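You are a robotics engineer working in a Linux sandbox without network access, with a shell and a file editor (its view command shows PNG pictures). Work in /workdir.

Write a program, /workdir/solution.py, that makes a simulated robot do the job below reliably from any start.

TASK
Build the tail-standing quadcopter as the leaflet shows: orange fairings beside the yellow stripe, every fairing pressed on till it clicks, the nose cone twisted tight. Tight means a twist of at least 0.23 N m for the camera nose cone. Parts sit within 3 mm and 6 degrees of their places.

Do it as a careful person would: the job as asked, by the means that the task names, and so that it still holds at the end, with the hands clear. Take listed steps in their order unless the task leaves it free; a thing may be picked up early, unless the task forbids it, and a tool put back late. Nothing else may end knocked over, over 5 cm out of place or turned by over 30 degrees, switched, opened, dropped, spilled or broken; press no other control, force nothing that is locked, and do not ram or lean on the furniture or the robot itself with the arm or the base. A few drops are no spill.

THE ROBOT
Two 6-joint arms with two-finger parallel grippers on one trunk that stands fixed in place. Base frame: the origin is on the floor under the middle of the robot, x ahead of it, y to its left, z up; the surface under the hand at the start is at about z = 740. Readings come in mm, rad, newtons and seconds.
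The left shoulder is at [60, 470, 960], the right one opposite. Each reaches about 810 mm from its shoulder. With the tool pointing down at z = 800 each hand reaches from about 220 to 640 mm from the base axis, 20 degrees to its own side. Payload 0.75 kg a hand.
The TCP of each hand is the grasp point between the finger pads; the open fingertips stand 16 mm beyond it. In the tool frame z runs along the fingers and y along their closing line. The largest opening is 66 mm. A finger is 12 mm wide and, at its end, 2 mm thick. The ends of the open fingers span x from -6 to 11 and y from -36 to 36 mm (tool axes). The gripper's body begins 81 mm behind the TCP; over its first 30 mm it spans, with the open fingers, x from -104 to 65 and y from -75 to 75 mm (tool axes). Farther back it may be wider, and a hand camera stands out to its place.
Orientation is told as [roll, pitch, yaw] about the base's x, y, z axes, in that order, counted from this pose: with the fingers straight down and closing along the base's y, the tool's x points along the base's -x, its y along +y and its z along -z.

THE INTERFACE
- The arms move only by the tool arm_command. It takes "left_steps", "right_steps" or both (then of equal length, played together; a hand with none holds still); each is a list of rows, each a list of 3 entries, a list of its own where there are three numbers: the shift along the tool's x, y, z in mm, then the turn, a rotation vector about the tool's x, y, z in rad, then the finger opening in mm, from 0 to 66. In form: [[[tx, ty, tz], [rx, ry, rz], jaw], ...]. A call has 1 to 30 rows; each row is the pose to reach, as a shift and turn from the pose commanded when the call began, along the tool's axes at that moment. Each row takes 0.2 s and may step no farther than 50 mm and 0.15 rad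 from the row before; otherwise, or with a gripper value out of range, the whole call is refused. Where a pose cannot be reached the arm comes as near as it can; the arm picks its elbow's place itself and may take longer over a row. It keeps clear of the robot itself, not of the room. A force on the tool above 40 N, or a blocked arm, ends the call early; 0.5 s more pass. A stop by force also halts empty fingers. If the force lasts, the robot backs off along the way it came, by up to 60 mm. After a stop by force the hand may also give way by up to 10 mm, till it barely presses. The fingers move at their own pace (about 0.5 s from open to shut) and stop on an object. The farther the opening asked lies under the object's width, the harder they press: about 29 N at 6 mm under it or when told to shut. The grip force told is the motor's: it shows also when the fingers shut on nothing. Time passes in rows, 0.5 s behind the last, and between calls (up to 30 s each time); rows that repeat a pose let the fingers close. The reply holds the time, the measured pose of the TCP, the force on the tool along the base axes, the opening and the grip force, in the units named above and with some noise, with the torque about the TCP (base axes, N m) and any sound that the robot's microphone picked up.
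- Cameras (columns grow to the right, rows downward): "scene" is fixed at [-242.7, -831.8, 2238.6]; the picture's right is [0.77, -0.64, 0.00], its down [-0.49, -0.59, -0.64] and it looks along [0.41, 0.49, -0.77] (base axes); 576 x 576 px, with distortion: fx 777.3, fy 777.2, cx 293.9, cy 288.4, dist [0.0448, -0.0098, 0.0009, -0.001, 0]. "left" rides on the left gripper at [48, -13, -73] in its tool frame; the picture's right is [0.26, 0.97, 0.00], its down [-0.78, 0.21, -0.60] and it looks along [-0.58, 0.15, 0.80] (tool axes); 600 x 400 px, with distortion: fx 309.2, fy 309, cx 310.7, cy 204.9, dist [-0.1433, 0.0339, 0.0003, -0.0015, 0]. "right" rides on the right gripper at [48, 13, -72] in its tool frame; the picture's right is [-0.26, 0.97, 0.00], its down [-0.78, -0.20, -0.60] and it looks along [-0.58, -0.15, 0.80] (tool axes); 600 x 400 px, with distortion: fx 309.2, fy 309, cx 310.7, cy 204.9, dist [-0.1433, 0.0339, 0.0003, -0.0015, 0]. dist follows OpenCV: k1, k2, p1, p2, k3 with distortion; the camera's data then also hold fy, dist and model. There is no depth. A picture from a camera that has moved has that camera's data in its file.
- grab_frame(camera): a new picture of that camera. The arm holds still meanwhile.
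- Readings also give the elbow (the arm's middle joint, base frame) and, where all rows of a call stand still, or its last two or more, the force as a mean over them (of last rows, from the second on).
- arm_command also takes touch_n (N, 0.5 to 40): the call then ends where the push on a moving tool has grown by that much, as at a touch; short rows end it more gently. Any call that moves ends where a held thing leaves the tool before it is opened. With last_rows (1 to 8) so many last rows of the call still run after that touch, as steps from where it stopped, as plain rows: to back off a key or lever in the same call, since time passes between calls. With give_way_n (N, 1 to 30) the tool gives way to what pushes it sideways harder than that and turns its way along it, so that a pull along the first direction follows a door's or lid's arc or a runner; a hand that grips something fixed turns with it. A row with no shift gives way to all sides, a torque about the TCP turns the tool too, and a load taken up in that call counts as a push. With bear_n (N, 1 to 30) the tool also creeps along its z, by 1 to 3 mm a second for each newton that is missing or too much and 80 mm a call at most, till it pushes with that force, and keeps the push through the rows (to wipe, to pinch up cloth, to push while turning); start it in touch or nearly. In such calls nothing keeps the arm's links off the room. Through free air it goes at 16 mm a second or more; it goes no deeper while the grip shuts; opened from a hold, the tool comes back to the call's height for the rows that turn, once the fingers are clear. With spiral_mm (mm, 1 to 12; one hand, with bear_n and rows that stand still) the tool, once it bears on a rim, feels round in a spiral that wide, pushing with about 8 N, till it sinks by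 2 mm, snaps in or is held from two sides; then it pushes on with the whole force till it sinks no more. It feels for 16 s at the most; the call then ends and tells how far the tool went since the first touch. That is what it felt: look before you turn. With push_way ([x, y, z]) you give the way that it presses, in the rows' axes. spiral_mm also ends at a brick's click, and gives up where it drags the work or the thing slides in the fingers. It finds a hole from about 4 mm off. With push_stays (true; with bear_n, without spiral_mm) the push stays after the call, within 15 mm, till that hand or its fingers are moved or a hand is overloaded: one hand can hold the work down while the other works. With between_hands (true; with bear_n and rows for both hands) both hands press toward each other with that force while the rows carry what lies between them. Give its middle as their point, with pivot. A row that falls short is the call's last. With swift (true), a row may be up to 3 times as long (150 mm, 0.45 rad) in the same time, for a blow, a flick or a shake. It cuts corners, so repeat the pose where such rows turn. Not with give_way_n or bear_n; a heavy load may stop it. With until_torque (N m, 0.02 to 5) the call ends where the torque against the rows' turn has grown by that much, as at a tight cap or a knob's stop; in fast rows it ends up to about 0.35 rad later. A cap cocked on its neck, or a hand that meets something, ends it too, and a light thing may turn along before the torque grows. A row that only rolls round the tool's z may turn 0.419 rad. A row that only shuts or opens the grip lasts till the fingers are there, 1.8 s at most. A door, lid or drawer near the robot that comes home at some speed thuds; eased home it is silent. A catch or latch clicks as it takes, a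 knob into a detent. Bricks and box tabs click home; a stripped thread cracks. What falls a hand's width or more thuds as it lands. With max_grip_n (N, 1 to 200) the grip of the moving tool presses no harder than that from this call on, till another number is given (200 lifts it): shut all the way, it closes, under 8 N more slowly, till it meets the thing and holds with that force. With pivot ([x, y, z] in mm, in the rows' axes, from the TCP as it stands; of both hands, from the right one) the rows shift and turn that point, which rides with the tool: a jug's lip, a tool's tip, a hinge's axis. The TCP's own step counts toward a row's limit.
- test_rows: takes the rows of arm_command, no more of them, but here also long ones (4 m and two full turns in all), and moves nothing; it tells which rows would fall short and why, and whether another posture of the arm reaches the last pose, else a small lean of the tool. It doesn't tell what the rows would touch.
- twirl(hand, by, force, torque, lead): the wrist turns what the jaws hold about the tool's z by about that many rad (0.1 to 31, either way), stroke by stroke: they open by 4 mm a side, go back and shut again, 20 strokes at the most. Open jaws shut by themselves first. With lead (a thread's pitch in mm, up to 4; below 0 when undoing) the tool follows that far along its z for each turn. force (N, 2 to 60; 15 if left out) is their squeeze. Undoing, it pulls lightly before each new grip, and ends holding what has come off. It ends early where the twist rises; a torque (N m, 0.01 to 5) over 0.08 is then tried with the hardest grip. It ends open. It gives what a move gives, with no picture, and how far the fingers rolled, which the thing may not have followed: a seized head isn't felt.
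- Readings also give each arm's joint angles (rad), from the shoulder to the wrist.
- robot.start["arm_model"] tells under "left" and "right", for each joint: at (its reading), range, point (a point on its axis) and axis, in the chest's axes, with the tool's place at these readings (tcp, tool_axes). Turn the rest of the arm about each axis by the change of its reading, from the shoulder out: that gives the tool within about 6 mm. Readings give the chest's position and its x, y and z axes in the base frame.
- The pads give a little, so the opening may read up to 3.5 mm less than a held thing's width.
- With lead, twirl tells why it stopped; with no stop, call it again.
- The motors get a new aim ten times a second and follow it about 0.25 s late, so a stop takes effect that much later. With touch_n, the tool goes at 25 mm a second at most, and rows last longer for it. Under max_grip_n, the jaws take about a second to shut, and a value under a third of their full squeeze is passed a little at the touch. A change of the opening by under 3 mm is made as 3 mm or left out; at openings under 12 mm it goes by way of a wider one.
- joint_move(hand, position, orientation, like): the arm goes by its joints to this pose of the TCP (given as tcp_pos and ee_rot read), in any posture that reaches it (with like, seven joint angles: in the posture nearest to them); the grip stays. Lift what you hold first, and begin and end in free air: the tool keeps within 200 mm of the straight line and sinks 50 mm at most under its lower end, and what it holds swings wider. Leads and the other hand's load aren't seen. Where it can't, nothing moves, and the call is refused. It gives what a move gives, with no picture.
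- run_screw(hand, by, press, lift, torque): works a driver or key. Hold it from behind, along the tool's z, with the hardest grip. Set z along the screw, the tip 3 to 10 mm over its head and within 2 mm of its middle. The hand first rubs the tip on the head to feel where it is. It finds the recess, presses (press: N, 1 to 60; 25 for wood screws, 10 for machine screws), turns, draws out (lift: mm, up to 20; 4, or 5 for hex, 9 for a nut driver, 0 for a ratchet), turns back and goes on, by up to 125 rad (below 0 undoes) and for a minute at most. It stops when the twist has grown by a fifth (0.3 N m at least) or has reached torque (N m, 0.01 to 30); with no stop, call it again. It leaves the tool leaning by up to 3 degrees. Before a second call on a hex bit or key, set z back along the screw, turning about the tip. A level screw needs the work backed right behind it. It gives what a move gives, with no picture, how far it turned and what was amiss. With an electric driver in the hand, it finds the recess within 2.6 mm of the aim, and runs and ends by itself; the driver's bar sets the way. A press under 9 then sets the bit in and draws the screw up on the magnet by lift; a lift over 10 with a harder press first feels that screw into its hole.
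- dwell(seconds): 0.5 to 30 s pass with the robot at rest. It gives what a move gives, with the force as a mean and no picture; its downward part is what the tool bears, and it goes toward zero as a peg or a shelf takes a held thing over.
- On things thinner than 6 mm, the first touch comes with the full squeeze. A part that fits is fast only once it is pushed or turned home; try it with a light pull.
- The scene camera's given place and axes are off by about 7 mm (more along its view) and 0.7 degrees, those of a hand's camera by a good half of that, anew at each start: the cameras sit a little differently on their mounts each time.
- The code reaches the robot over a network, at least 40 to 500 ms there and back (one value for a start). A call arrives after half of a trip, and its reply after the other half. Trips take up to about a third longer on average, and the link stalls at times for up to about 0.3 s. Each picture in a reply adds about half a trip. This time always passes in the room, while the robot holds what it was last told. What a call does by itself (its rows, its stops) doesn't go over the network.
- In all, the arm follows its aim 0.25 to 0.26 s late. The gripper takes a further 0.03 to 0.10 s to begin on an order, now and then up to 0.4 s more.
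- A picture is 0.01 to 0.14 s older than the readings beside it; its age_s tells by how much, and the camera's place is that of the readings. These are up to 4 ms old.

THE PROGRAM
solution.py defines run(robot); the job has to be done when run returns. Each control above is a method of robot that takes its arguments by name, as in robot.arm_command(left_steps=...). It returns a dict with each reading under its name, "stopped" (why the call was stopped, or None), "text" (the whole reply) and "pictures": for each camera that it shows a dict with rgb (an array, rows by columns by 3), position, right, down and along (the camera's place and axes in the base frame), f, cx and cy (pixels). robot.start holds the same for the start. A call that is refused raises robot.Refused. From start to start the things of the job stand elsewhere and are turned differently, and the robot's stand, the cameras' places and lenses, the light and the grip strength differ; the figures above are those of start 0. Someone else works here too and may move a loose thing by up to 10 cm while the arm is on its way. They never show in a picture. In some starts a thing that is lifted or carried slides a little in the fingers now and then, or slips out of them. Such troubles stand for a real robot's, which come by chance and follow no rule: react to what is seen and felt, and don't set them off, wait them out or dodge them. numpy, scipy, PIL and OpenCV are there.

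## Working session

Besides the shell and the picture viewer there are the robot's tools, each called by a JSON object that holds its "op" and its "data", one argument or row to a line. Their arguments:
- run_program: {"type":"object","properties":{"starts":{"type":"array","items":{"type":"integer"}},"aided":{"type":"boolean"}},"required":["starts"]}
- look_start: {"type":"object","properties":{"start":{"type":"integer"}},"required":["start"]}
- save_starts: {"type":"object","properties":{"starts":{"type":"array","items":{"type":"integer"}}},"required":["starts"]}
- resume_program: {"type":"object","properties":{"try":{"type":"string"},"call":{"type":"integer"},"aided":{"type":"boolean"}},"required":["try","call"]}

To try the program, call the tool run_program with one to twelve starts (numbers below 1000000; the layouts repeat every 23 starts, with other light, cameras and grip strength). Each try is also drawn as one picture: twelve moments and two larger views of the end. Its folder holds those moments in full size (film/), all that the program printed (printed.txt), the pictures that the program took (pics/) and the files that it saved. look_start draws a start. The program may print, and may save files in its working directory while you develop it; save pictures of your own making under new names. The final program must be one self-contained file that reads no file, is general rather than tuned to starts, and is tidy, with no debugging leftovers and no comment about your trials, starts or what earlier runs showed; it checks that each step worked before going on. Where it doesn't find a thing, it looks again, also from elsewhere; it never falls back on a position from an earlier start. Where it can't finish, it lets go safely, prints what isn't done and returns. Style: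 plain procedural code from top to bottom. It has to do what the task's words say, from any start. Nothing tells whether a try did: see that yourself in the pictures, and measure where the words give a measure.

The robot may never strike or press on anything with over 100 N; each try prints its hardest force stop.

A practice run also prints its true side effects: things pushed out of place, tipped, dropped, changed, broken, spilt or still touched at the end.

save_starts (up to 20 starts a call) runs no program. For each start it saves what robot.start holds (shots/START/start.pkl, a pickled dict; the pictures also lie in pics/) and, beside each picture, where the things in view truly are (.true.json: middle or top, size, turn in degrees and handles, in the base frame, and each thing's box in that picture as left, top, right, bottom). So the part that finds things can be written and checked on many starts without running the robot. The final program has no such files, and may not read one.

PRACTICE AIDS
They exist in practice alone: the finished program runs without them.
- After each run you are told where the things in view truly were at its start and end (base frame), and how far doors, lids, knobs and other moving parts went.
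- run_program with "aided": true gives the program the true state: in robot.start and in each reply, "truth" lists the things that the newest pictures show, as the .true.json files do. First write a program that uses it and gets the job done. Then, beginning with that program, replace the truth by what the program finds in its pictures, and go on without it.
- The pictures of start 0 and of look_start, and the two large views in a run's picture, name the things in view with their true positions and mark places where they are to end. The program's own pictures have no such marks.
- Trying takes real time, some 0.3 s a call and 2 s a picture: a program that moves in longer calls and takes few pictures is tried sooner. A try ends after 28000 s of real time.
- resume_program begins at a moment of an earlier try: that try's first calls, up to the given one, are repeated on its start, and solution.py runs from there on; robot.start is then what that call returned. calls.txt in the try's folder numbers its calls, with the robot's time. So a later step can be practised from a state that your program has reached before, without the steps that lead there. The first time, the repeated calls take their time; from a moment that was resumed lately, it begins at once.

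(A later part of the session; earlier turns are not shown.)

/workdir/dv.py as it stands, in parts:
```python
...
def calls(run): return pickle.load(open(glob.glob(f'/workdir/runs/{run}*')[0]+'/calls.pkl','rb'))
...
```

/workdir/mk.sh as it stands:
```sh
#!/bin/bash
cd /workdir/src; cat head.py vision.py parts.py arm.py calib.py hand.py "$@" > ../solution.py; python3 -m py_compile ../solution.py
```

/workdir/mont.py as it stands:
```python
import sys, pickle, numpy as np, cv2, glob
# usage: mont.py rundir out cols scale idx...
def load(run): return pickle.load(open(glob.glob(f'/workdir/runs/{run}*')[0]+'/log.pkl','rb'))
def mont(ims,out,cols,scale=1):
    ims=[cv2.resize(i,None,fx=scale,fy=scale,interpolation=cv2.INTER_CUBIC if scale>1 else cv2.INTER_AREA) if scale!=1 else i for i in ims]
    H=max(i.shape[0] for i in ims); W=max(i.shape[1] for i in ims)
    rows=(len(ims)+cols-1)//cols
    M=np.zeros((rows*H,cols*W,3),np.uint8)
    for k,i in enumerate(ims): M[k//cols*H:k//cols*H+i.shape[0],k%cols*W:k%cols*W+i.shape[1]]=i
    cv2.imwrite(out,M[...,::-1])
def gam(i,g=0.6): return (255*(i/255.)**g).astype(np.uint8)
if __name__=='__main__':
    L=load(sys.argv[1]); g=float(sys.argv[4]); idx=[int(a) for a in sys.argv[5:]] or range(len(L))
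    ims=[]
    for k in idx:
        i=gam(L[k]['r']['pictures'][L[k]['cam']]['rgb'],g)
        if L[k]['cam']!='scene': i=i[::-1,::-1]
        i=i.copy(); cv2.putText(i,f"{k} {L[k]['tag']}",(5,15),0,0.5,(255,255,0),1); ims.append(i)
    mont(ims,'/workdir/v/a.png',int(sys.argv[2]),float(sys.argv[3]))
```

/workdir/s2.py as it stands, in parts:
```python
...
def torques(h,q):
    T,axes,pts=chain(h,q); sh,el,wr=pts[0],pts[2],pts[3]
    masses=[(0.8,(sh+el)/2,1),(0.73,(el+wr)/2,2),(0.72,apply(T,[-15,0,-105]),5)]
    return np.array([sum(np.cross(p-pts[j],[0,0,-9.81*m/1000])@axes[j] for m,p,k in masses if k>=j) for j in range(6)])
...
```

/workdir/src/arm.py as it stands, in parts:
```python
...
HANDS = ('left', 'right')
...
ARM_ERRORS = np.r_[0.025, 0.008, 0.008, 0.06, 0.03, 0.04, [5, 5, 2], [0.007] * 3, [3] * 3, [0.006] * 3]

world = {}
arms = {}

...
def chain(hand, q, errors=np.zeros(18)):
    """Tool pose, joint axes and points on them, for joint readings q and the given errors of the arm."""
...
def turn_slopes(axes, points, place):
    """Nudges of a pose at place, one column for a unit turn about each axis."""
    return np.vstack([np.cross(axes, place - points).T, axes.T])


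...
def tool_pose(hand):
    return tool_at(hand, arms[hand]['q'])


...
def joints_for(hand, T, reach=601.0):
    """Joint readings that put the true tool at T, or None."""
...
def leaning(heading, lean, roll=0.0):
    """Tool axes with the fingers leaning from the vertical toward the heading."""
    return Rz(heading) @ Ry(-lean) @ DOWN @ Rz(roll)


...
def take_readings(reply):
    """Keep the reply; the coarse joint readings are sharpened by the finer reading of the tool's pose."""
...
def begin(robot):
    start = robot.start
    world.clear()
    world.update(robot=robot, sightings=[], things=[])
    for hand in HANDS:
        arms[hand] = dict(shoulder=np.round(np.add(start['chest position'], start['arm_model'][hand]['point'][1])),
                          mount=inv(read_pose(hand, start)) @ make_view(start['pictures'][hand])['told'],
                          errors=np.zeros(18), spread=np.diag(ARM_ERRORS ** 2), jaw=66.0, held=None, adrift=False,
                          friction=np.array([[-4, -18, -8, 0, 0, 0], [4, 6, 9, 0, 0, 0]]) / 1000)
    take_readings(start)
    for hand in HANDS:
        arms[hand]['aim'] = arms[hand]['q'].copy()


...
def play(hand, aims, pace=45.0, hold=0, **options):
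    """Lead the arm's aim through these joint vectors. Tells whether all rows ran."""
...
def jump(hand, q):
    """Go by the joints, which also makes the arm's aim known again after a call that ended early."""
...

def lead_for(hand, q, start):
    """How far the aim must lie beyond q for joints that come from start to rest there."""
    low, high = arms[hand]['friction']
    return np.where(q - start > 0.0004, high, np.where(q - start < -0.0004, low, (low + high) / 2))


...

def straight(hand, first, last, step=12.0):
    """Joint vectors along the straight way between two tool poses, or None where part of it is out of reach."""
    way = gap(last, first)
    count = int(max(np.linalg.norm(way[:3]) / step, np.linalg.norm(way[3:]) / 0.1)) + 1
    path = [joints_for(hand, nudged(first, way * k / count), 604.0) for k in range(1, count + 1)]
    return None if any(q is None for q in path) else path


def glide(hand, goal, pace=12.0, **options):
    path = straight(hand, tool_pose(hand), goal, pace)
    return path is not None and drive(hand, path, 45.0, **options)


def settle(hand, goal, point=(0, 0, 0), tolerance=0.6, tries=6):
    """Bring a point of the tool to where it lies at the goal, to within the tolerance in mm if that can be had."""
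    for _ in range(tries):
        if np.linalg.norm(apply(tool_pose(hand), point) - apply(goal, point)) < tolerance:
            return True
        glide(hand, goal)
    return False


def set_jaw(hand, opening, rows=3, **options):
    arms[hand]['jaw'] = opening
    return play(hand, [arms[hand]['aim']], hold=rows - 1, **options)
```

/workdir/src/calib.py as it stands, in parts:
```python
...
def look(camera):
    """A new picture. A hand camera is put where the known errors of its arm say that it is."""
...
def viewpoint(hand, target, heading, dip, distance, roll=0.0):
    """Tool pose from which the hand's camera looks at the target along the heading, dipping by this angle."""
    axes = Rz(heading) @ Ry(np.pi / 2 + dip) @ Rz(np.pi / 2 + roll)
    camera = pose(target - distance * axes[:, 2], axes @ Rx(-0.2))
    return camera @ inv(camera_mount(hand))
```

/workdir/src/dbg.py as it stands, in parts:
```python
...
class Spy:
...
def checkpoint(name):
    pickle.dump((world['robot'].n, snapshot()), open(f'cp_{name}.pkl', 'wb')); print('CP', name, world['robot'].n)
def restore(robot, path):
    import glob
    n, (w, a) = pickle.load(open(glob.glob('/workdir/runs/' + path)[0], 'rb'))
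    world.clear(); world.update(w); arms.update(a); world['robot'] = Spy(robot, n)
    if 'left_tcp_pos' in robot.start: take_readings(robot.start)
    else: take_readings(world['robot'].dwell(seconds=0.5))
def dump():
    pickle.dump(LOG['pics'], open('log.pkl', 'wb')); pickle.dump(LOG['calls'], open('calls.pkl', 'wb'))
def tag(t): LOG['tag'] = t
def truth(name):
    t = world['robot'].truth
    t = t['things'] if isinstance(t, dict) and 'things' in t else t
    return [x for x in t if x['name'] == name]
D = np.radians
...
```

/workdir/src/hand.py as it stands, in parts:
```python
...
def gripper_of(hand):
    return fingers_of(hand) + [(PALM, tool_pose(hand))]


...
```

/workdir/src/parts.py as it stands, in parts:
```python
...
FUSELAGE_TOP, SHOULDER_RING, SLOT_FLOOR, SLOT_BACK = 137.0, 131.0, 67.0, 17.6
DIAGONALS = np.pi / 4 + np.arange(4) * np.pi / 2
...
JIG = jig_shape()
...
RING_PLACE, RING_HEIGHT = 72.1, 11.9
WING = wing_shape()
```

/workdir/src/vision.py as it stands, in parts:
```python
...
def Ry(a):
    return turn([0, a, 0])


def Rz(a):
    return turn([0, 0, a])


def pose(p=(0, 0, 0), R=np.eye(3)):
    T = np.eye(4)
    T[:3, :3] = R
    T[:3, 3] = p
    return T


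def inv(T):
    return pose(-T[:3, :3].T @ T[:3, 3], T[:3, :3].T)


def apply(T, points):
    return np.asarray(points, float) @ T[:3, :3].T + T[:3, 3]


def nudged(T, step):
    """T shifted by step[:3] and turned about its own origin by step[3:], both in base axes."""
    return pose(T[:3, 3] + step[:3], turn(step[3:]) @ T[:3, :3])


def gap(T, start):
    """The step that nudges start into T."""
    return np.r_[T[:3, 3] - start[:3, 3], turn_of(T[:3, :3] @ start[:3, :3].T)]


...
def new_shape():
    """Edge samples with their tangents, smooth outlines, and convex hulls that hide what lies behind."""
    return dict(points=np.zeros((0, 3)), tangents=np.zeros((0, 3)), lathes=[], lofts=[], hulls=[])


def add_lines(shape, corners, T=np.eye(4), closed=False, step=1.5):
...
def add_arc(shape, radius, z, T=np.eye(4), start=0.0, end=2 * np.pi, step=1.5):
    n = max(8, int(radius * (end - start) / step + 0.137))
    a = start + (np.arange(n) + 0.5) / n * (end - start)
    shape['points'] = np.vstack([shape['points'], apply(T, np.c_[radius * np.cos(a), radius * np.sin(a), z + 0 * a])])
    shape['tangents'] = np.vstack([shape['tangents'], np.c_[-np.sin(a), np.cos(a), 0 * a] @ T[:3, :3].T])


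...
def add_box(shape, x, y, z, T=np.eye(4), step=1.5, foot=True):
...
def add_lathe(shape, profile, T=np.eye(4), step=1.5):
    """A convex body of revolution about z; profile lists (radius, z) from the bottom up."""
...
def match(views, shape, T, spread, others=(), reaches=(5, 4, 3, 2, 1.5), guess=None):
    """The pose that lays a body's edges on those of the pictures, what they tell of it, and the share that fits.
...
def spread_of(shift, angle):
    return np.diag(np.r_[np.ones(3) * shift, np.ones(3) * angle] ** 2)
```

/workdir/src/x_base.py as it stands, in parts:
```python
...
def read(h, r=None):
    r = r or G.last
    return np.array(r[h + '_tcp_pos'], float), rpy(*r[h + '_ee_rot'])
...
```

```bash
cd /workdir && cat > src/e12.py <<'EOF'
def up(T, d): return nudged(T, np.array([0, 0, d, 0, 0, 0.]))
@guarded
def run(robot):
    begin(Spy(robot)); rng = np.random.default_rng(1); out = []
    for h in HANDS:
        s = 1 if h == 'left' else -1
        jump(h, joints_for(h, pose([330, 430 * s, 1030], leaning(-0.2 * s, 0.2))))
    for h in HANDS:
        s = 1 if h == 'left' else -1
        for k in range(3):
            while True:
                az = -s * rng.uniform(0.1, 0.9); r = rng.uniform(500, 700)
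                T = pose(arms[h]['shoulder'] + [r * np.cos(az), r * np.sin(az), rng.uniform(0, 40)], leaning(az + rng.uniform(-0.5, 0.5), rng.uniform(0.1, 1.0), rng.uniform(-0.6, 0.6)))
                q = joints_for(h, T, 594)
                if q is not None and q[4] > 0.3 and T[0, 3] < 620: break
            jump(h, q)
            for i in range(8):
                way = rng.choice([-1, 1], 6); a = q - way * np.array([.015, .035, .03, .025, .025, .025]) * rng.uniform(1, 1.5, 6)
                t0 = time.time(); c0 = world['reply']['clock']
                jump(h, a); q0 = arms[h]['q'].copy(); jump(h, q); q1 = arms[h]['q'].copy(); c1 = world['reply']['clock']; t1 = time.time()
                take_readings(world['robot'].dwell(seconds=2)); q2 = arms[h]['q'].copy()
                out.append((h, q, way, q1, q0, q2, c1 - c0, t1 - t0))
            for i in range(4):
                take_readings(world['robot'].dwell(seconds=5))
                if k == 0: print((1000 * (q - arms[h]['q'])).round(1))
        jump(h, joints_for(h, pose([330, 430 * s, 1030], leaning(-0.2 * s, 0.2))))
    pickle.dump(out, open('fr.pkl', 'wb'))
    print(np.mean([o[6] for o in out]), np.mean([o[7] for o in out]))
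EOF
./mk.sh dbg.py e12.py
```

```text
(no output)
```

{"op": "run_program", "data": {
  "starts": [0]
}}

```text
start 0: the program ran to its end; ended at 350 s after 178 calls; force stops 0; side effects: none; picture: runs/012_start0/film.png
truly, at the start (base frame, mm): wing middle [564.0, 131.0, 772.0], turned 19.0 degrees; wing motor middle [451.0, -175.0, 771.0], turned -38.0 degrees; wing middle [473.0, 229.0, 772.0], turned -7.0 degrees; wing motor middle [418.0, -218.0, 771.0], turned -38.0 degrees; wing middle [404.0, 320.0, 772.0], turned -17.0 degrees; wing motor middle [385.0, -260.0, 771.0], turned -38.0 degrees; wing middle [532.0, 406.0, 772.0], turned -8.0 degrees; wing motor middle [352.0, -303.0, 771.0], turned -38.0 degrees; blue battery middle [682.0, -196.0, 777.0], turned -67.0 degrees; white fairing middle [612.0, -233.0, 761.0], turned 1.0 degrees; white fairing middle [625.0, -387.0, 761.0], turned -30.0 degrees; orange fairing middle [551.0, -174.0, 761.0], turned 14.0 degrees; orange fairing middle [546.0, -271.0, 761.0], turned 6.0 degrees; camera nose cone middle [686.0, -299.0, 778.0], turned -77.0 degrees; motor stand middle [402.0, -239.0, 759.0], turned -128.0 degrees; striped fuselage middle [525.0, 0.0, 812.0], turned -90.0 degrees
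truly, at the end (base frame, mm): wing middle [564.0, 131.0, 772.0], turned 19.0 degrees; wing motor middle [451.0, -175.0, 771.0], turned -38.0 degrees; wing middle [473.0, 229.0, 772.0], turned -7.0 degrees; wing motor middle [418.0, -218.0, 771.0], turned -38.0 degrees; wing middle [404.0, 320.0, 772.0], turned -17.0 degrees; wing motor middle [385.0, -260.0, 771.0], turned -38.0 degrees; wing middle [532.0, 406.0, 772.0], turned -8.0 degrees; wing motor middle [352.0, -303.0, 771.0], turned -38.0 degrees; blue battery middle [682.0, -196.0, 777.0], turned -67.0 degrees; white fairing middle [612.0, -233.0, 761.0], turned 1.0 degrees; white fairing middle [625.0, -387.0, 761.0], turned -30.0 degrees; orange fairing middle [551.0, -174.0, 761.0], turned 14.0 degrees; orange fairing middle [546.0, -271.0, 761.0], turned 6.0 degrees; camera nose cone middle [686.0, -299.0, 778.0], turned -77.0 degrees; motor stand middle [402.0, -239.0, 759.0], turned -128.0 degrees
[  2.7 -31.  -13.4  -3.2  -2.5   1.8]
[  2.6 -29.  -12.3  -3.7  -2.1   1.4]
[  1.7 -28.  -10.8  -2.8  -3.3  -0.4]
[  2.  -25.5 -11.6  -3.7  -1.7  -0.3]
[  1.6  -7.1 -15.6  10.2  -4.8  -0.2]
[  0.8  -7.7 -14.3  10.8  -4.4   0.1]
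[  0.3  -8.6 -12.8  10.9  -4.2  -0.3]
[ -0.   -9.2 -12.   10.6  -3.8  -1.4]
1.6312500000000003 1.540289377172788
```

```bash
cd /workdir && cat > s5.py <<'EOF'
from s2 import *
F=pickle.load(open('runs/012_start0/fr.pkl','rb'))
for i,(h,q,way,q1,q0,q2,dt,_) in enumerate(F):
    if i%8==0: print(h,q.round(2),torques(h,q).round(2))
    print(way,((q-q1)*1000).round(1),((q2-q1)*1000).round(1))
EOF
python3 s5.py; tail -3 runs/012_start0/calls.txt; python3 -c "
from dv import *
c=calls('012'); print(c[5]['r']['text'])"
```

```text
left [-0.62  0.41  1.45 -0.66  0.71  1.04] [0.   6.66 3.5  0.3  0.29 0.  ]
[ 1 -1 -1  1 -1 -1] [  4.  -32.8 -19.4  -5.3  -2.5  -2.1] [ 0.1 -1.3 -2.2  1.7 -1.1 -0.8]
[-1 -1 -1 -1 -1  1] [ -2.  -34.  -15.6 -14.3  -4.3  11.2] [-0.1 -1.2 -1.6 -5.2  0.5  4.1]
[-1  1 -1 -1 -1  1] [ -3.9  -6.5 -20.4  -7.2  -3.2   5.7] [ 0.   2.  -3.4 -0.4 -0.7  0.3]
[-1 -1 -1  1  1  1] [ -5.6 -35.3 -16.5   1.8  -3.    2.2] [-0.9 -1.  -3.6  7.   0.8  0.3]
[-1 -1  1  1 -1  1] [ -5.6 -36.8   0.3   3.2 -10.2   4.2] [-2.1 -4.4  3.7 12.4 -4.9 -1.2]
[ 1  1  1  1 -1 -1] [ 5.3 -8.  -1.7 -6.2 -3.2  1.6] [ 0.5  1.   1.9  0.2 -0.1 -0. ]
[-1 -1  1  1  1  1] [ -2.8 -34.4  -3.9  -2.    2.4   4.4] [-1.  -1.3  0.1  4.1  1.3 -1. ]
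[ 1 -1 -1  1 -1  1] [  3.  -34.6 -16.7  -0.1  -5.1   1. ] [-0.3 -1.4 -0.5  1.9 -2.5 -0.1]
left [-0.7   0.28  1.49 -0.2   0.98  0.26] [ 0.    6.02  3.49  0.12  0.34 -0.01]
[-1  1  1 -1  1 -1] [-3.5 -5.  -5.9 -5.8  5.8 -8. ] [-0.6  3.5  0.1 -0.6  9.4 -2.8]
[-1  1  1  1 -1 -1] [-2.8 -7.9  1.8 -2.1 -9.7 -4.4] [-0.7 -0.2  6.7  1.8 -7.2 -2.3]
[ 1  1 -1 -1 -1 -1] [  4.7  -5.  -20.5  -5.7  -3.1  -2.1] [ 0.9  1.2 -2.  -1.4 -1.9  0.6]
[-1 -1 -1  1  1 -1] [ -5.5 -31.9 -16.1   6.5  -2.5  -5.8] [-0.2 -0.5 -3.9  1.5  3.5 -0.3]
[-1 -1 -1 -1 -1 -1] [ -5.1 -30.  -18.4  -4.   -7.1  -8. ] [-0.2 -1.6 -4.  -1.1 -0.6 -1.1]
[ 1  1  1  1 -1  1] [ 1.  -5.5 -3.4  6.6 -4.5  0.3] [-0.1  0.2  3.6  0.8 -2.9  0.5]
[ 1  1 -1  1  1 -1] [  2.5  -5.7 -19.6   5.9  -0.7  -9.8] [ 1.4  1.9 -2.3  0.1 -0.  -0.4]
[ 1  1  1 -1  1  1] [ 3.9 -6.9  0.4 -6.3 -5.7  4. ] [ 0.   1.6  1.5 -1.6  0.3  0.7]
left [-0.57  0.78  0.69 -0.1   1.23  0.76] [0.   8.14 3.53 0.13 0.36 0.02]
[ 1 -1 -1  1  1  1] [  1.9 -38.4 -22.9   5.5   3.6   0. ] [ 0.3 -2.  -1.   1.7  1.7 -1.2]
[-1 -1  1  1  1 -1] [ -3.8 -44.9   3.6   2.2  -7.4  -5.2] [-1.2 -1.1 -0.   3.1  2.3 -0.6]
[-1  1 -1 -1 -1  1] [ -2.5 -12.5 -11.7  -4.8  -8.8   5. ] [-0.2  0.6 -0.4 -1.9 -3.5  0.5]
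[-1 -1 -1 -1  1 -1] [ -2.9 -41.9 -17.   -8.7  -0.   -3.2] [-1.4 -1.8 -1.4 -0.6 -0.4 -0.9]
[-1  1 -1  1 -1  1] [ -5.1  -6.7 -23.8   3.7  -3.3   0.2] [-0.6  0.7 -1.1  0.9 -1.8  0. ]
[ 1  1 -1  1  1  1] [  4.9  -7.8 -22.8  -1.7   4.3   5.8] [ 0.7  1.2 -2.1  1.3  1.3  1. ]
[ 1 -1  1  1  1 -1] [  2.8 -44.5   5.    1.9  -6.9  -4.3] [ 0.2 -1.9  2.8  3.2 -0.6 -0.3]
[ 1  1 -1 -1  1  1] [  2.6  -5.6 -27.7  -2.5   8.9   2. ] [  0.9   4.4 -10.8  -1.1   9.2   0.7]
right [ 0.29  0.19  1.7   0.2   0.63 -0.88] [ 0.    5.6   3.49 -0.14  0.44 -0.03]
[-1 -1  1  1 -1 -1] [ -5.5 -31.9  -1.4   8.   -5.1 -11.5] [-0.5 -0.6  0.4  1.2  0.8 -0.9]
[ 1  1 -1 -1  1 -1] [  5.   -5.3 -21.4  -4.6   3.5   1.5] [  2.4   0.9  -3.5 -11.    1.8   5.8]
[ 1 -1 -1 -1 -1 -1] [  3.  -29.2 -19.2   1.4  -5.3  -9.8] [ 0.3 -1.1 -2.3 -0.7 -0.2 -4.7]
[-1 -1  1 -1  1 -1] [ -1.7 -31.5  -2.   -7.4   1.4   0.3] [-0.3 -1.   2.5  0.   0.6  0.1]
[-1  1  1  1  1 -1] [ -6.8  -5.4  -4.9   8.3   6.2 -11.5] [-0.7  1.1  1.5  0.1  3.  -2.3]
[ 1  1 -1 -1  1 -1] [  3.6  -5.4 -20.7  -0.1   1.9  -9.4] [ 0.3  0.8 -1.4 -0.2  0.2 -8.8]
[-1  1 -1 -1  1  1] [ -3.5  -4.2 -21.7  -1.1   1.7   5.7] [-0.7  0.6 -1.6  1.1  0.2 -0.4]
[ 1  1 -1  1 -1  1] [  2.7  -6.  -19.8  10.5  -5.2   1. ] [ 0.9  0.7 -1.9 -0.5 -0.4  0.9]
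right [ 0.42  0.45  1.19 -0.08  1.36 -0.01] [ 0.    6.72  3.38  0.05  0.2  -0.01]
[-1 -1  1  1 -1  1] [ -5.2 -35.9   0.7   3.6  -4.9   6.7] [-0.7 -1.4  2.2  1.6 -0.8  0.7]
[-1  1  1 -1 -1  1] [-2.9 -6.4 -1.6 -6.5 -2.   8.7] [-1.1  4.   0.9 -4.   0.2  2.5]
[ 1 -1 -1  1  1 -1] [  1.7 -32.9 -21.    3.6   3.9  -9.5] [ 0.2 -1.5 -3.8  0.1  2.   0.1]
[-1  1  1 -1 -1 -1] [-4.  -6.6 -4.1 -0.   0.  -7.6] [-0.7 -0.2  3.6 -1.  -1.4 -0.9]
[-1 -1 -1 -1 -1 -1] [ -2.8 -34.6 -17.5  -4.8  -3.   -3.3] [-0.8 -0.9 -1.9 -1.8 -0.6 -0.3]
[-1 -1  1 -1 -1  1] [ -3.5 -34.5  -1.4  -3.9  -2.    9.9] [-0.7 -1.4  2.3 -0.2 -0.7 -0.4]
[-1 -1  1 -1  1 -1] [ -2.2 -34.1  -1.8  -5.9   1.9  -0. ] [-1.3 -0.6  1.2 -0.4  0.1 -1.5]
[ 1  1  1 -1  1 -1] [ 5.1 -5.6 -2.9 -6.6  2.1 -6.1] [ 0.5  1.3  1.7 -0.6  0.1  0.4]
right [ 0.66  0.45  1.22 -0.14  1.1   0.42] [0.   6.86 3.51 0.12 0.33 0.  ]
[-1 -1 -1 -1  1  1] [ -2.9 -34.5 -19.8  -6.    1.5   5.8] [ 0.2 -1.4 -1.5 -2.   0.1  1.8]
[-1  1 -1  1  1 -1] [ -2.6  -4.9 -21.    0.9   2.7  -4.9] [-0.9  0.6 -0.9  2.3 -0.7 -1.3]
[-1 -1  1 -1  1  1] [ -3.9 -36.8   1.2  -3.4  -1.4   4.6] [-0.5 -1.2  1.7 -2.3  0.2  1.1]
[-1  1  1  1 -1 -1] [-4.6 -3.3 -8.8  0.8  0.8 -2.9] [-0.8  1.   2.2  0.4 -1.  -0.4]
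[-1  1 -1  1  1 -1] [ -1.9  -5.7 -21.9  -2.9   4.8   1.1] [-0.3  0.9 -2.   1.1 -0.1 -0.7]
[-1  1 -1 -1  1 -1] [ -2.9  -5.7 -19.7  -4.2   1.8 -10.8] [ -0.8   5.7  -8.5  -0.6   5.6 -10.4]
[ 1 -1 -1  1 -1 -1] [  3.5 -35.8 -16.4   0.4  -6.2  -2.5] [ 0.4 -1.  -4.1  1.1 -0.  -1.1]
[-1 -1 -1  1 -1  1] [ -3.  -37.3 -15.1   0.2  -8.4   9.4] [-0.7 -2.8 -1.8  1.5 -2.1  2.9]
176 342.2 s dwell
177 347.8 s dwell
178 349.5 s joint_move
clock: 8.9
left_tcp_pos: [476.2, 69.6, 956.4]
left_ee_rot: [0.011, -0.735, -1.283]
left_wrist_force: [0.6, -0.3, -3.9]
left_mean force: [0.7, -0.46, -5.02]
left_moment: [0.0, 0.07, -0.11]
left_gripper_width: 66.0
left_grasp_force: 0.1
left_joint angles: [0.627, 0.442, 0.0, 1.471, 0.656, 0.714, -1.045]
left_elbow: [206.8, 363.1, 1206.2]
right_tcp_pos: [329.3, -429.8, 1024.7]
right_ee_rot: [0.0, -0.178, 0.196]
right_wrist_force: [4.3, 1.6, 1.6]
right_mean force: [5.41, 2.16, 1.88]
right_moment: [-0.02, 0.05, -0.1]
right_gripper_width: 66.0
right_grasp_force: 0.1
right_joint angles: [0.141, -0.394, 0.0, 2.094, 0.009, 1.264, -0.056]
right_elbow: [-0.2, -478.9, 1260.1]
chest position: [-0.1, 0.1, 960.0]
chest axes: [[1.0, 0.0, 0.0], [0.0, 1.0, 0.0], [0.0, 0.0, 1.0]]
```

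```bash
cd /workdir && python3 s2.py | tail -28; tail -5 runs/009_start0/calls.txt
```

```text
[397.1  19.3 744.5] [-5.4 -7.1  4.9] [-0.08  0.13 -0.04] lag [ -3.  -8. -14.  -8. -10.   8.] tau [ 0.2 -1.   1.8  0.1  1.1  0.1]
[398.7  21.8 743.5] [ -8.3 -11.3  10.7] [-0.25  0.18  0.  ] lag [ -3.   3. -11.  -9. -12.  10.] tau [ 0.3 -3.2  1.9  0.   1.5  0. ]
[400.5  24.2 743.3] [-10.7 -15.3  19.3] [-0.32  0.26  0.02] lag [ -3.  15.  -9.  -8. -14.  11.] tau [ 0.1 -7.3  0.8  0.   1.4  0. ]
[402.4  27.5 743.4] [-13.4 -18.9  25.1] [-0.35  0.24  0.04] lag [ -3.  27.  -6. -11. -15.  14.] tau [ 0.2 -9.9  0.4 -0.   1.4 -0. ]
[405.7  29.1 743.6] [ 0.1 -2.   0.7] [ 0.04 -0.04  0.09] lag [0. 0. 0. 0. 0. 0.] tau [-0.6 -0.2  0.3 -0.1  0.1 -0.1]
[407.   31.8 743.8] [-1.  -2.  -0.2] [ 0.1  -0.04  0.03] lag [0. 0. 0. 0. 0. 0.] tau [-0.2  0.5  0.8 -0.   0.3 -0. ]
[408.7  34.5 744. ] [-1.2 -2.2  0.2] [ 0.13 -0.07  0.05] lag [0. 0. 0. 0. 0. 0.] tau [-0.1  0.2  0.7 -0.   0.2 -0. ]
[411.3  38.2 743.8] [ 0.8 -0.7  1.1] [ 0.05 -0.08  0.04] lag [0. 0. 0. 0. 0. 0.] tau [-0.6 -0.7 -0.4 -0.1 -0.2 -0.1]
[411.5  38.6 743.6] [-13.4 -20.7  27.7] [-0.03  0.06  0.03] lag [-2. 57.  5. -3. -0.  2.] tau [ -0.4 -11.9  -0.8  -0.    0.5  -0. ]
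[411.4  38.4 743.6] [-3.6 -5.4 15.6] [ 0.11 -0.1   0.07] lag [-2. 38. 12.  0. 10. -1.] tau [ 0.  -8.4 -3.2 -0.1 -1.  -0.1]
[411.2  38.2 743.8] [3.9 6.9 5.6] [ 0.3  -0.26  0.05] lag [-2. 20. 17.  2. 21. -4.] tau [ 0.5 -5.4 -5.2 -0.  -2.3 -0.1]
[409.1  34.5 744. ] [7.6 9.  1.5] [ 0.22 -0.15  0.04] lag [-2.  9. 16.  4. 14. -6.] tau [-0.6 -3.5 -5.  -0.1 -2.3 -0. ]
[406.5  30.7 743.8] [ 6.1  7.6 -1.9] [ 0.18 -0.1  -0.02] lag [-1. -1. 13.  4.  8. -7.] tau [-0.4 -1.  -3.1 -0.  -1.6  0. ]
[402.1  23.7 746.3] [ 5.7  9.9 -7. ] [ 0.13 -0.1  -0.02] lag [ -1. -16.   3.   6.   0. -11.] tau [ 0.5  1.7 -1.9  0.1 -1.3  0. ]
[330.7 -15.3 761.8] [0.5 0.4 2.8] [-0.11  0.11  0.06] lag [ 1. 15.  1. -3. -1.  8.] tau [-0.1 -1.4 -0.9 -0.  -0.1 -0.1]
[330.7 -15.2 753.4] [0.1 0.  3.1] [-0.09  0.09  0.07] lag [ 1. 14.  0. -4.  1.  7.] tau [ 0.  -1.5 -0.8 -0.  -0.  -0.1]
[330.2 -15.8 744.5] [-0.7 -2.   3.7] [-0.1   0.11  0.07] lag [ 1. 13.  0. -4. -2.  7.] tau [-0.2 -1.4 -0.1 -0.1  0.4 -0.1]
[330.5 -15.2 742.1] [-3.6 -7.5 11.7] [-0.25  0.28  0.08] lag [ 1. 25. -2. -4. -7.  8.] tau [-0.3 -4.1  0.2 -0.1  1.5 -0.1]
[330.6 -14.7 742. ] [ -8.9 -15.4  24.3] [-0.37  0.33  0.16] lag [  1.  42.  -4.  -5. -21.   9.] tau [ 0.  -8.8  0.5 -0.1  2.9 -0.1]
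[330.4 -14.7 742.2] [-1.3 -2.7  3.5] [0.09 0.04 0.07] lag [0. 0. 0. 0. 0. 0.] tau [-0.1 -1.3  0.1 -0.   0.4 -0.1]
[329.4 -10.3 742.8] [0.3 1.  0.4] [ 0.1  -0.01  0.02] lag [0. 0. 0. 0. 0. 0.] tau [ 0.2 -0.5 -0.6  0.  -0.3 -0. ]
[330.3  -8.9 742.3] [-1.2 -3.6  2.9] [0.09 0.   0.07] lag [0. 0. 0. 0. 0. 0.] tau [-0.4 -0.9  0.5 -0.1  0.5 -0.1]
[330.4  -6.8 742.4] [-0.5 -1.1  4.1] [ 0.07 -0.05  0.  ] lag [0. 0. 0. 0. 0. 0.] tau [-0.1 -2.  -0.8 -0.  -0.  -0. ]
[330.8  -6.9 741.9] [ -9.9 -14.9  26.4] [0.   0.16 0.05] lag [ -6.  51.   6.  -5. -18.   5.] tau [  0.6 -10.4  -0.7   0.2   2.3  -0. ]
[330.7  -7.1 742. ] [-4.8 -5.9 15.6] [0.06 0.02 0.07] lag [-6. 34.  8. -6. -4.  4.] tau [ 0.7 -6.9 -1.6  0.1  0.7 -0.1]
[330.6  -7.3 742.1] [-0.9  1.8  5.7] [ 0.24 -0.14  0.04] lag [-6. 16. 12. -5.  8.  2.] tau [ 0.9 -3.5 -2.3  0.2 -0.8 -0. ]
[329.  -10.9 742. ] [ 2.9  7.3 -2.4] [ 0.02 -0.08 -0.01] lag [-5.  1. 12. -4.  5.  2.] tau [ 0.6 -0.4 -2.3  0.1 -1.5 -0. ]
[326.4 -18.5 746.3] [ 4.3  9.9 -5.6] [ 0.1  -0.1  -0.09] lag [ -2. -18.   7.  -3.  -4.   1.] tau [ 0.6  0.7 -2.6  0.2 -2.   0.1]
76 123.0 s arm_command
77 123.1 s grab_frame
78 123.2 s grab_frame
79 124.8 s arm_command
80 124.8 s grab_frame
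```

```bash
cd /workdir && python3 - <<'EOF'
import re
s=open('src/arm.py').read()
s=s.replace("""                          errors=np.zeros(18), spread=np.diag(ARM_ERRORS ** 2), jaw=66.0, held=None, adrift=False,
                          friction=np.array([[-4, -18, -8, 0, 0, 0], [4, 6, 9, 0, 0, 0]]) / 1000)
""","""                          errors=np.zeros(18), jaw=66.0, held=None, adrift=True)
""")
i=s.index('def lead_for'); j=s.index('def straight')
s=s[:i]+'''def dead_band(hand, q):
    """Middle and half width of the range of aims, counted from q, in which sag and friction keep the joints at q."""
    tool, axes, points = chain(hand, q)
    loads = ((7.85, (points[0] + points[2]) / 2, 2), (7.16, (points[2] + points[3]) / 2, 3), (7.06, apply(tool, [-15, 0, -105]), 6))
    torque = sum(-weight / 1000 * turn_slopes(axes, points, place)[2] * (np.arange(6) < joints) for weight, place, joints in loads)
    return -GIVE * torque, STICTION + 0.0015 * np.abs(torque)


def aims_for(hand, path, start):
    """Aims that lead the joints along the path by as much as sag and friction hold them back."""
    aims, at = [], start
    for q in path:
        way = np.sign(q - at) * (np.abs(q - at) > 0.0006)
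        middle, half = dead_band(hand, q)
        aims.append(q + middle + way * half)
        at = np.where(way != 0, q, at)
    return aims


def drive(hand, path, pace=45.0, hold=1, **options):
    arm = arms[hand]
    if arm['adrift']:
        jump(hand, arm['q'] + dead_band(hand, arm['q'])[0])
    return play(hand, aims_for(hand, path, arm['q']), pace, hold, **options)


'''+s[j:]
i=s.index('def settle'); j=s.index('def set_jaw')
s=s[:i]+'''def raised(T, height):
    return pose((0, 0, height)) @ T


def hover(hand, goal, point, tolerance=0.6, tries=7, rise=12.0):
    """Come down onto the goal over and over, each time allowing for the last miss, till a point of the tool is in its place.

    Every joint arrives moving, and the same way each time, so that its friction acts alike. Gives the miss that is left."""
    arm = arms[hand]
    q = joints_for(hand, goal, 604.0)
    back = joints_for(hand, raised(goal, rise), 605.5) - q
    back = np.where(back < 0, -1, 1) * np.maximum(np.abs(back), [0.005, 0.005, 0.006, 0.012, 0.012, 0.012])
    trim = np.zeros(6)
    for k in range(tries):
        aims = aims_for(hand, [q + share * back for share in (1, 0.6, 0.3, 0.1, 0)], arm['q'] if k == 0 else q)
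        play(hand, [aims[0] + trim] + [aim + trim for aim in aims], hold=2)
        miss = apply(tool_pose(hand), point) - apply(goal, point)
        print('   hover', miss.round(1), (1000 * (arm['q'] - q)).round(0))
        if np.hypot(*miss[:2]) < tolerance * (1 + 0.1 * k) and abs(miss[2]) < 1.0:
            break
        trim += (q - arm['q']) * (1.0 if k == 0 else 0.7)
    return miss


def lower(hand, depth, step=2.0, hold=1, **options):
    """Go on straight down from where the tool is, keeping the lead that the joints have."""
    arm = arms[hand]
    start = tool_pose(hand)
    path = straight(hand, start, raised(start, -depth), step)
    return play(hand, [q + arm['aim'] - arm['q'] for q in path], hold=hold, **options)


def bear(hand, wrench, point, base, rows=6, hold=2):
    """Load the tool at a point with a force in N and a torque in N m, by leading the aim as far as the joints give."""
    arm = arms[hand]
    tool, axes, points = chain(hand, arm['q'])
    torque = turn_slopes(axes, points, apply(tool, point)).T @ (np.array(wrench) * np.repeat([0.001, 1], 3))
    aim = base + GIVE * torque
    return play(hand, [arm['aim'] + (aim - arm['aim']) * (k + 1) / rows for k in range(rows)], hold=hold)


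'''+s[j:]
s=s.replace("world = {}\n","""# How far the joints give, in rad per N m, and how far an aim must lead to move them when they bear no load.
GIVE = np.array([0.005, 0.003, 0.003, 0.010, 0.008, 0.015])
STICTION = np.array([0.0036, 0.0028, 0.0028, 0.002, 0.002, 0.004])

world = {}
""")
open('src/arm.py','w').write(s)
s=open('src/parts.py').read()
s+='''

def bullet_shape(radius, shoulder, height):
    shape = new_shape()
    a = np.linspace(0, np.pi / 2, 14)[:-1]
    add_lathe(shape, [(radius, 0)] + list(zip(radius * np.cos(a) ** 1.1, shoulder + (height - shoulder) * np.sin(a))) + [(0.01, height)])
    add_arc(shape, radius, 0)
    return shape


def cone_shape():
    """The lens looks toward -x."""
    shape = bullet_shape(27.7, 30.7, 76.1)
    T = pose((-19.9, 0, 62.35), Ry(-1.19))
    add_arc(shape, 7.72, 0, T)
    add_arc(shape, 4.73, 0, T)
    add_lathe(shape, [(7.72, -4), (7.72, 0)], T)
    return shape


def battery_shape():
    shape = new_shape()
    add_box(shape, (-13.65, 13.65), (-13.65, 13.65), (0, 73.6))
    add_lines(shape, [(-13.65, -13.65, 6.2), (13.65, -13.65, 6.2), (13.65, 13.65, 6.2), (-13.65, 13.65, 6.2)], closed=True)
    return shape


def motor_shape():
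    """The origin is in the plane on which the flange rests."""
    shape = new_shape()
    add_lathe(shape, [(14.2, 0), (14.2, 4.57), (13.4, 5.37)])
    add_lathe(shape, [(6.98, 5.37), (6.98, 17.0), (6.18, 17.8)])
    for radius, z in ((14.2, 0), (14.2, 4.57), (6.98, 5.37), (6.98, 17.0)):
        add_arc(shape, radius, z)
    add_lathe(shape, [(10.5, -25), (10.5, 0)])
    add_arc(shape, 10.5, -25)
    return shape


def stand_shape():
    shape = new_shape()
    add_box(shape, (-110, 110), (-30, 30), (0, STAND_HEIGHT), step=3)
    return shape


STAND_HEIGHT = 38.0
FAIRING, CONE, BATTERY, MOTOR, STAND = bullet_shape(17.55, 19.7, 42.0), cone_shape(), battery_shape(), motor_shape(), stand_shape()
'''
open('src/parts.py','w').write(s)
EOF
cat > src/x_exp.py <<'EOF'

TIP = np.array([3.3, 0, 13])
def grasp_pose(point, heading, lean, roll=0):
    R = leaning(heading, lean, roll); return pose(np.array(point) - R @ TIP, R)
up = raised
def park_q(hand):
    s = 1 if hand == 'left' else -1
    return joints_for(hand, pose([300, 430 * s, 1030], leaning(-0.2 * s, 0.2)))
def lifted(q, a): return q - [0, a, 0, 0, 0, 0]
def travel(h, q, a=0.2, b=0.2): drive(h, [lifted(arms[h]['q'], a), lifted(q, b), q])
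def in_hand(hand, views, shape, G, spread):
    vs = []
    for v, tool in views:
        u = dict(v); u['T'] = inv(tool) @ v['T']; vs.append(u)
    occ = [(s, inv(tool_pose(hand)) @ T) for s, T in gripper_of(hand)]
    return match(vs, shape, G, spread, occ, (9, 7, 5, 4, 3, 2, 1.5))
def status(h, G=None, goal=None, label=''):
    r = world['reply']; s = 'F %s M %s w %.1f g %.0f' % (np.array(r[h + '_wrist_force']).round(0), np.array(r[h + '_moment']), r[h + '_gripper_width'], r[h + '_grasp_force'])
    if G is not None:
        d = gap(tool_pose(h) @ G, goal); s = '%s %s ' % (d[:3].round(1), np.degrees(d[3:]).round(1)) + s
    print(label, s)
def radial(h, p):
    w = np.array(p) - arms[h]['shoulder']; return np.arctan2(w[1], w[0])
def sight(h, shape, T, mid, others=(), spread=np.diag([4, 4, .3, .002, .002, .05]) ** 2, dip=0.8, dist=200):
    p = apply(T, mid)
    for d in (dip, dip - 0.2, dip - 0.4):
        q = joints_for(h, viewpoint(h, p, radial(h, p), d, dist), 596)
        if q is not None: break
    travel(h, q, 0.15, 0)
    v = look(h); m = match([v], shape, T, spread, others, reaches=(8, 6, 5, 4, 3, 2)); print('sight', gap(m['T'], T), '%.2f' % m['share']); return m['T']
def pick(h, P, Gt, opening, lift=60):
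    T = P @ Gt; arms[h]['jaw'] = opening
    travel(h, joints_for(h, up(T, 60)), 0.1, 0.1); glide(h, up(T, 12)); hover(h, T, TIP, 0.8, rise=6)
    set_jaw(h, 0, 5); status(h, inv(Gt), P, 'shut'); look(h)
    G = inv(tool_pose(h)) @ P
    glide(h, up(tool_pose(h), lift), 6); status(h)
    return G
def observe(o, p, hd, dip=0.4, dist=200):
    q = joints_for(o, viewpoint(o, p, hd, dip, dist), 598)
    if np.abs(q - arms[o]['q']).max() > 0.03: travel(o, q, 0.15, 0.15)
    return look(o)
EOF
cat > src/e13.py <<'EOF'
@guarded
def run(robot):
    restore(robot, '009_start0/cp_hover.pkl')
    for h in HANDS: arms[h].update(adrift=True, jaw=arms[h]['width'])
    off = world['jig'][:3, 3] - [525, 0, 740]
    glide('left', tool_pose('left') @ pose((0, 0, -60))); arms['left']['jaw'] = 66; travel('left', park_q('left'))
    h = 'right'; tag('motor')
    ring = world['jig'] @ pose(R=Rz(DIAGONALS[3])) @ pose([SLOT_BACK + 0.28 + RING_PLACE, 0, 66 + RING_HEIGHT])
    Wp = ring @ pose([-RING_PLACE, 0, -RING_HEIGHT])
    Wp = sight(h, WING, Wp, [60, 0, 12], [(JIG, world['jig'])], spread_of(1, 0.02)); ring = Wp @ pose([RING_PLACE, 0, RING_HEIGHT]); print('ring', ring[:3, 3] - off)
    S = pose(np.array([402, -239, 740]) + off, Rz(D(-128)))
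    M = sight(h, MOTOR, pose(np.array([451, -175, 778]) + off), [0, 0, 5], [(STAND, S)], dip=1.0, dist=160)
    M = pose(M[:3, 3])
    Gt = grasp_pose([0, 0, 13], 0, D(28))
    G = pick(h, M @ pose(R=Rz(radial(h, M[:3, 3]) - 0.5)), Gt, 32)
    Q = pose(ring[:3, 3], Rz(radial(h, ring[:3, 3])))
    travel(h, joints_for(h, up(Q @ inv(G), 50)))
    tag('held'); views = [(look(h), tool_pose(h))]
    for hd, dip in [(-0.75, 0.3)]:
        pass
    m = in_hand(h, views, MOTOR, G, spread_of(1.5, 0.04)); d = gap(inv(G) @ m['T'], pose()); print('inhand', d[:3], np.degrees(d[3:]), '%.2f %d' % (m['share'], m['count']))
    arms[h]['G'] = G; world['Q'] = Q; world['Wp'] = Wp
    glide(h, up(Q @ inv(G), 45)); hover(h, up(Q @ inv(G), 34), apply(G, [0, 0, -28])); look(h)
    take_readings(world['robot'].dwell(seconds=0.5)); checkpoint('motor')
    tag('ins')
    for k in range(5):
        lower(h, 7); status(h, G, Q); look(h)
    set_jaw(h, 30, 4); look(h); glide(h, up(tool_pose(h), 50)); look(h); print(truth('wing motor'))
    take_readings(world['robot'].dwell(seconds=0.5)); checkpoint('motor_in')
EOF
./mk.sh dbg.py x_exp.py e13.py
```

```text
(no output)
```

{"op": "resume_program", "data": {
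  "try": "009_start0",
  "call": 79,
  "aided": true
}}

```text
start 0: the program ran to its end; ended at 190 s after 44 calls; force stops 0; side effects: none; picture: runs/013_start0/film.png
truly, at the start (base frame, mm): wing middle [564.0, 131.0, 772.0], turned 19.0 degrees; wing motor middle [451.0, -175.0, 771.0], turned -38.0 degrees; wing middle [473.0, 229.0, 772.0], turned -7.0 degrees; wing motor middle [418.0, -218.0, 771.0], turned -38.0 degrees; wing middle [404.0, 320.0, 772.0], turned -17.0 degrees; wing motor middle [385.0, -260.0, 771.0], turned -38.0 degrees; wing middle [532.0, 406.0, 772.0], turned -8.0 degrees; wing motor middle [352.0, -303.0, 771.0], turned -38.0 degrees; blue battery middle [682.0, -196.0, 777.0], turned -67.0 degrees; white fairing middle [612.0, -233.0, 761.0], turned 1.0 degrees; white fairing middle [625.0, -387.0, 761.0], turned -30.0 degrees; orange fairing middle [551.0, -174.0, 761.0], turned 14.0 degrees; orange fairing middle [546.0, -271.0, 761.0], turned 6.0 degrees; camera nose cone middle [686.0, -299.0, 778.0], turned -77.0 degrees; motor stand middle [402.0, -239.0, 759.0], turned -128.0 degrees; striped fuselage middle [525.0, 0.0, 812.0], turned -90.0 degrees
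truly, at the end (base frame, mm): wing middle [569.0, -43.0, 838.0], turned -44.0 degrees; wing motor middle [589.0, -62.0, 811.0], turned -6.0 degrees; wing middle [473.0, 229.0, 772.0], turned -7.0 degrees; wing middle [404.0, 320.0, 772.0], turned -17.0 degrees; wing motor middle [385.0, -261.0, 771.0], turned -38.0 degrees; wing middle [532.0, 406.0, 772.0], turned -8.0 degrees; wing motor middle [352.0, -303.0, 771.0], turned -38.0 degrees; blue battery middle [682.0, -196.0, 777.0], turned -67.0 degrees; white fairing middle [612.0, -233.0, 761.0], turned 1.0 degrees; white fairing middle [625.0, -387.0, 761.0], turned -30.0 degrees; orange fairing middle [551.0, -174.0, 761.0], turned 14.0 degrees; orange fairing middle [546.0, -271.0, 761.0], turned 6.0 degrees; camera nose cone middle [686.0, -299.0, 778.0], turned -77.0 degrees; striped fuselage middle [525.0, 0.0, 812.0], turned -90.0 degrees; leaflet middle [769.0, 76.0, 873.0], turned -92.0 degrees; motor stand middle [402.0, -239.0, 759.0], turned -128.0 degrees
sight [-1.34 -1.5   0.78 -0.01  0.02  0.02] 0.78
ring [588.22 -64.33 818.02]
sight [ 0.45  0.21 -0.07  0.    0.    0.  ] 0.66
   hover [ 1.5 -0.4  0.1] [-4.  2. -4.  6. -1. -6.]
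   hover [1.1 0.4 0.2] [  0.   2.  -2. -10.  -1.   9.]
   hover [-1.8 -0.8 -1.2] [-0. -1.  5.  8. -1. -1.]
   hover [-1.6  0.3 -0.7] [ 2. -1.  4. -0. -2.  1.]
   hover [1.7 1.1 0.7] [ -2.   2.  -6.   5.  -1. -12.]
   hover [-0.  -0.4  0.4] [-1. -2.  1.  3. -0. -3.]
shut [ 1.2 -0.7  0.4] [-0.1 -0.3 -0.1] F [-2. -2.  5.] M [0.06 0.01 0.09] w 12.3 g 30
 F [-0.  1. -6.] M [ 0.11 -0.07 -0.02] w 12.3 g 29
inhand [-0.05 -0.79  0.58] [ 0.06 -1.54 -0.  ] 0.47 66
   hover [ 0.3 -1.7 -2.8] [-3.  0.  8.  1. -7. -1.]
   hover [ 1.5 -1.4  1.4] [-1. -2. -1. -7.  1.  6.]
   hover [-1.4  0.5 -1.3] [ 0.  5. -7.  5.  9. -4.]
   hover [0.1 1.4 1.6] [  1.  -6.   9.   1. -11.  -3.]
   hover [0.7 0.3 0.2] [  0.   8. -16.  -1.  12.  -4.]
CP motor 92
 [ 0.5  0.5 27.9] [-0.2  0.1  0.2] F [1. 1. 3.] M [-0.16  0.12  0.02] w 12.3 g 29
 [ 0.1  0.3 19.6] [-0.2  0.3 -0.2] F [-1. -2.  3.] M [0.   0.04 0.09] w 12.3 g 29
 [ 0.1  0.3 13.2] [-0.2  0.2 -0.1] F [ 2. -0.  3.] M [-0.1   0.15  0.09] w 12.3 g 29
 [ 0.5 -0.   5.9] [-0.2  0.1 -0.1] F [1. 1. 3.] M [-0.1   0.12  0.02] w 12.3 g 29
 [0.8 0.4 0.1] [-0.1 -0.1 -0.1] F [3. 1. 5.] M [-0.08  0.2   0.03] w 12.3 g 29
[{'name': 'wing motor', 'centre': [589.0, -62.0, 811.0], 'size': [28.0, 28.0, 49.0], 'yaw': -6.0, 'tilt': 0, 'foot_top_z': [787.0, 836.0]}, {'name': 'wing motor', 'centre': [418.0, -218.0, 771.0], 'size': [28.0, 28.0, 49.0], 'yaw': -38.0, 'tilt': 0, 'foot_top_z': [747.0, 796.0]}, {'name': 'wing motor', 'centre': [385.0, -261.0, 771.0], 'size': [28.0, 28.0, 49.0], 'yaw': -38.0, 'tilt': 0, 'foot_top_z': [747.0, 796.0]}, {'name': 'wing motor', 'centre': [352.0, -303.0, 771.0], 'size': [28.0, 28.0, 49.0], 'yaw': -38.0, 'tilt': 0, 'foot_top_z': [747.0, 796.0]}]
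CP motor_in 107
```

```bash
cd /workdir && python3 mont.py 013 3 0.8 0.6 0 1 2 3 4 5 7 9 11; tail -3 runs/013_start0/calls.txt
```

```text
121 189.1 s arm_command
122 189.1 s grab_frame
123 190.2 s dwell
```

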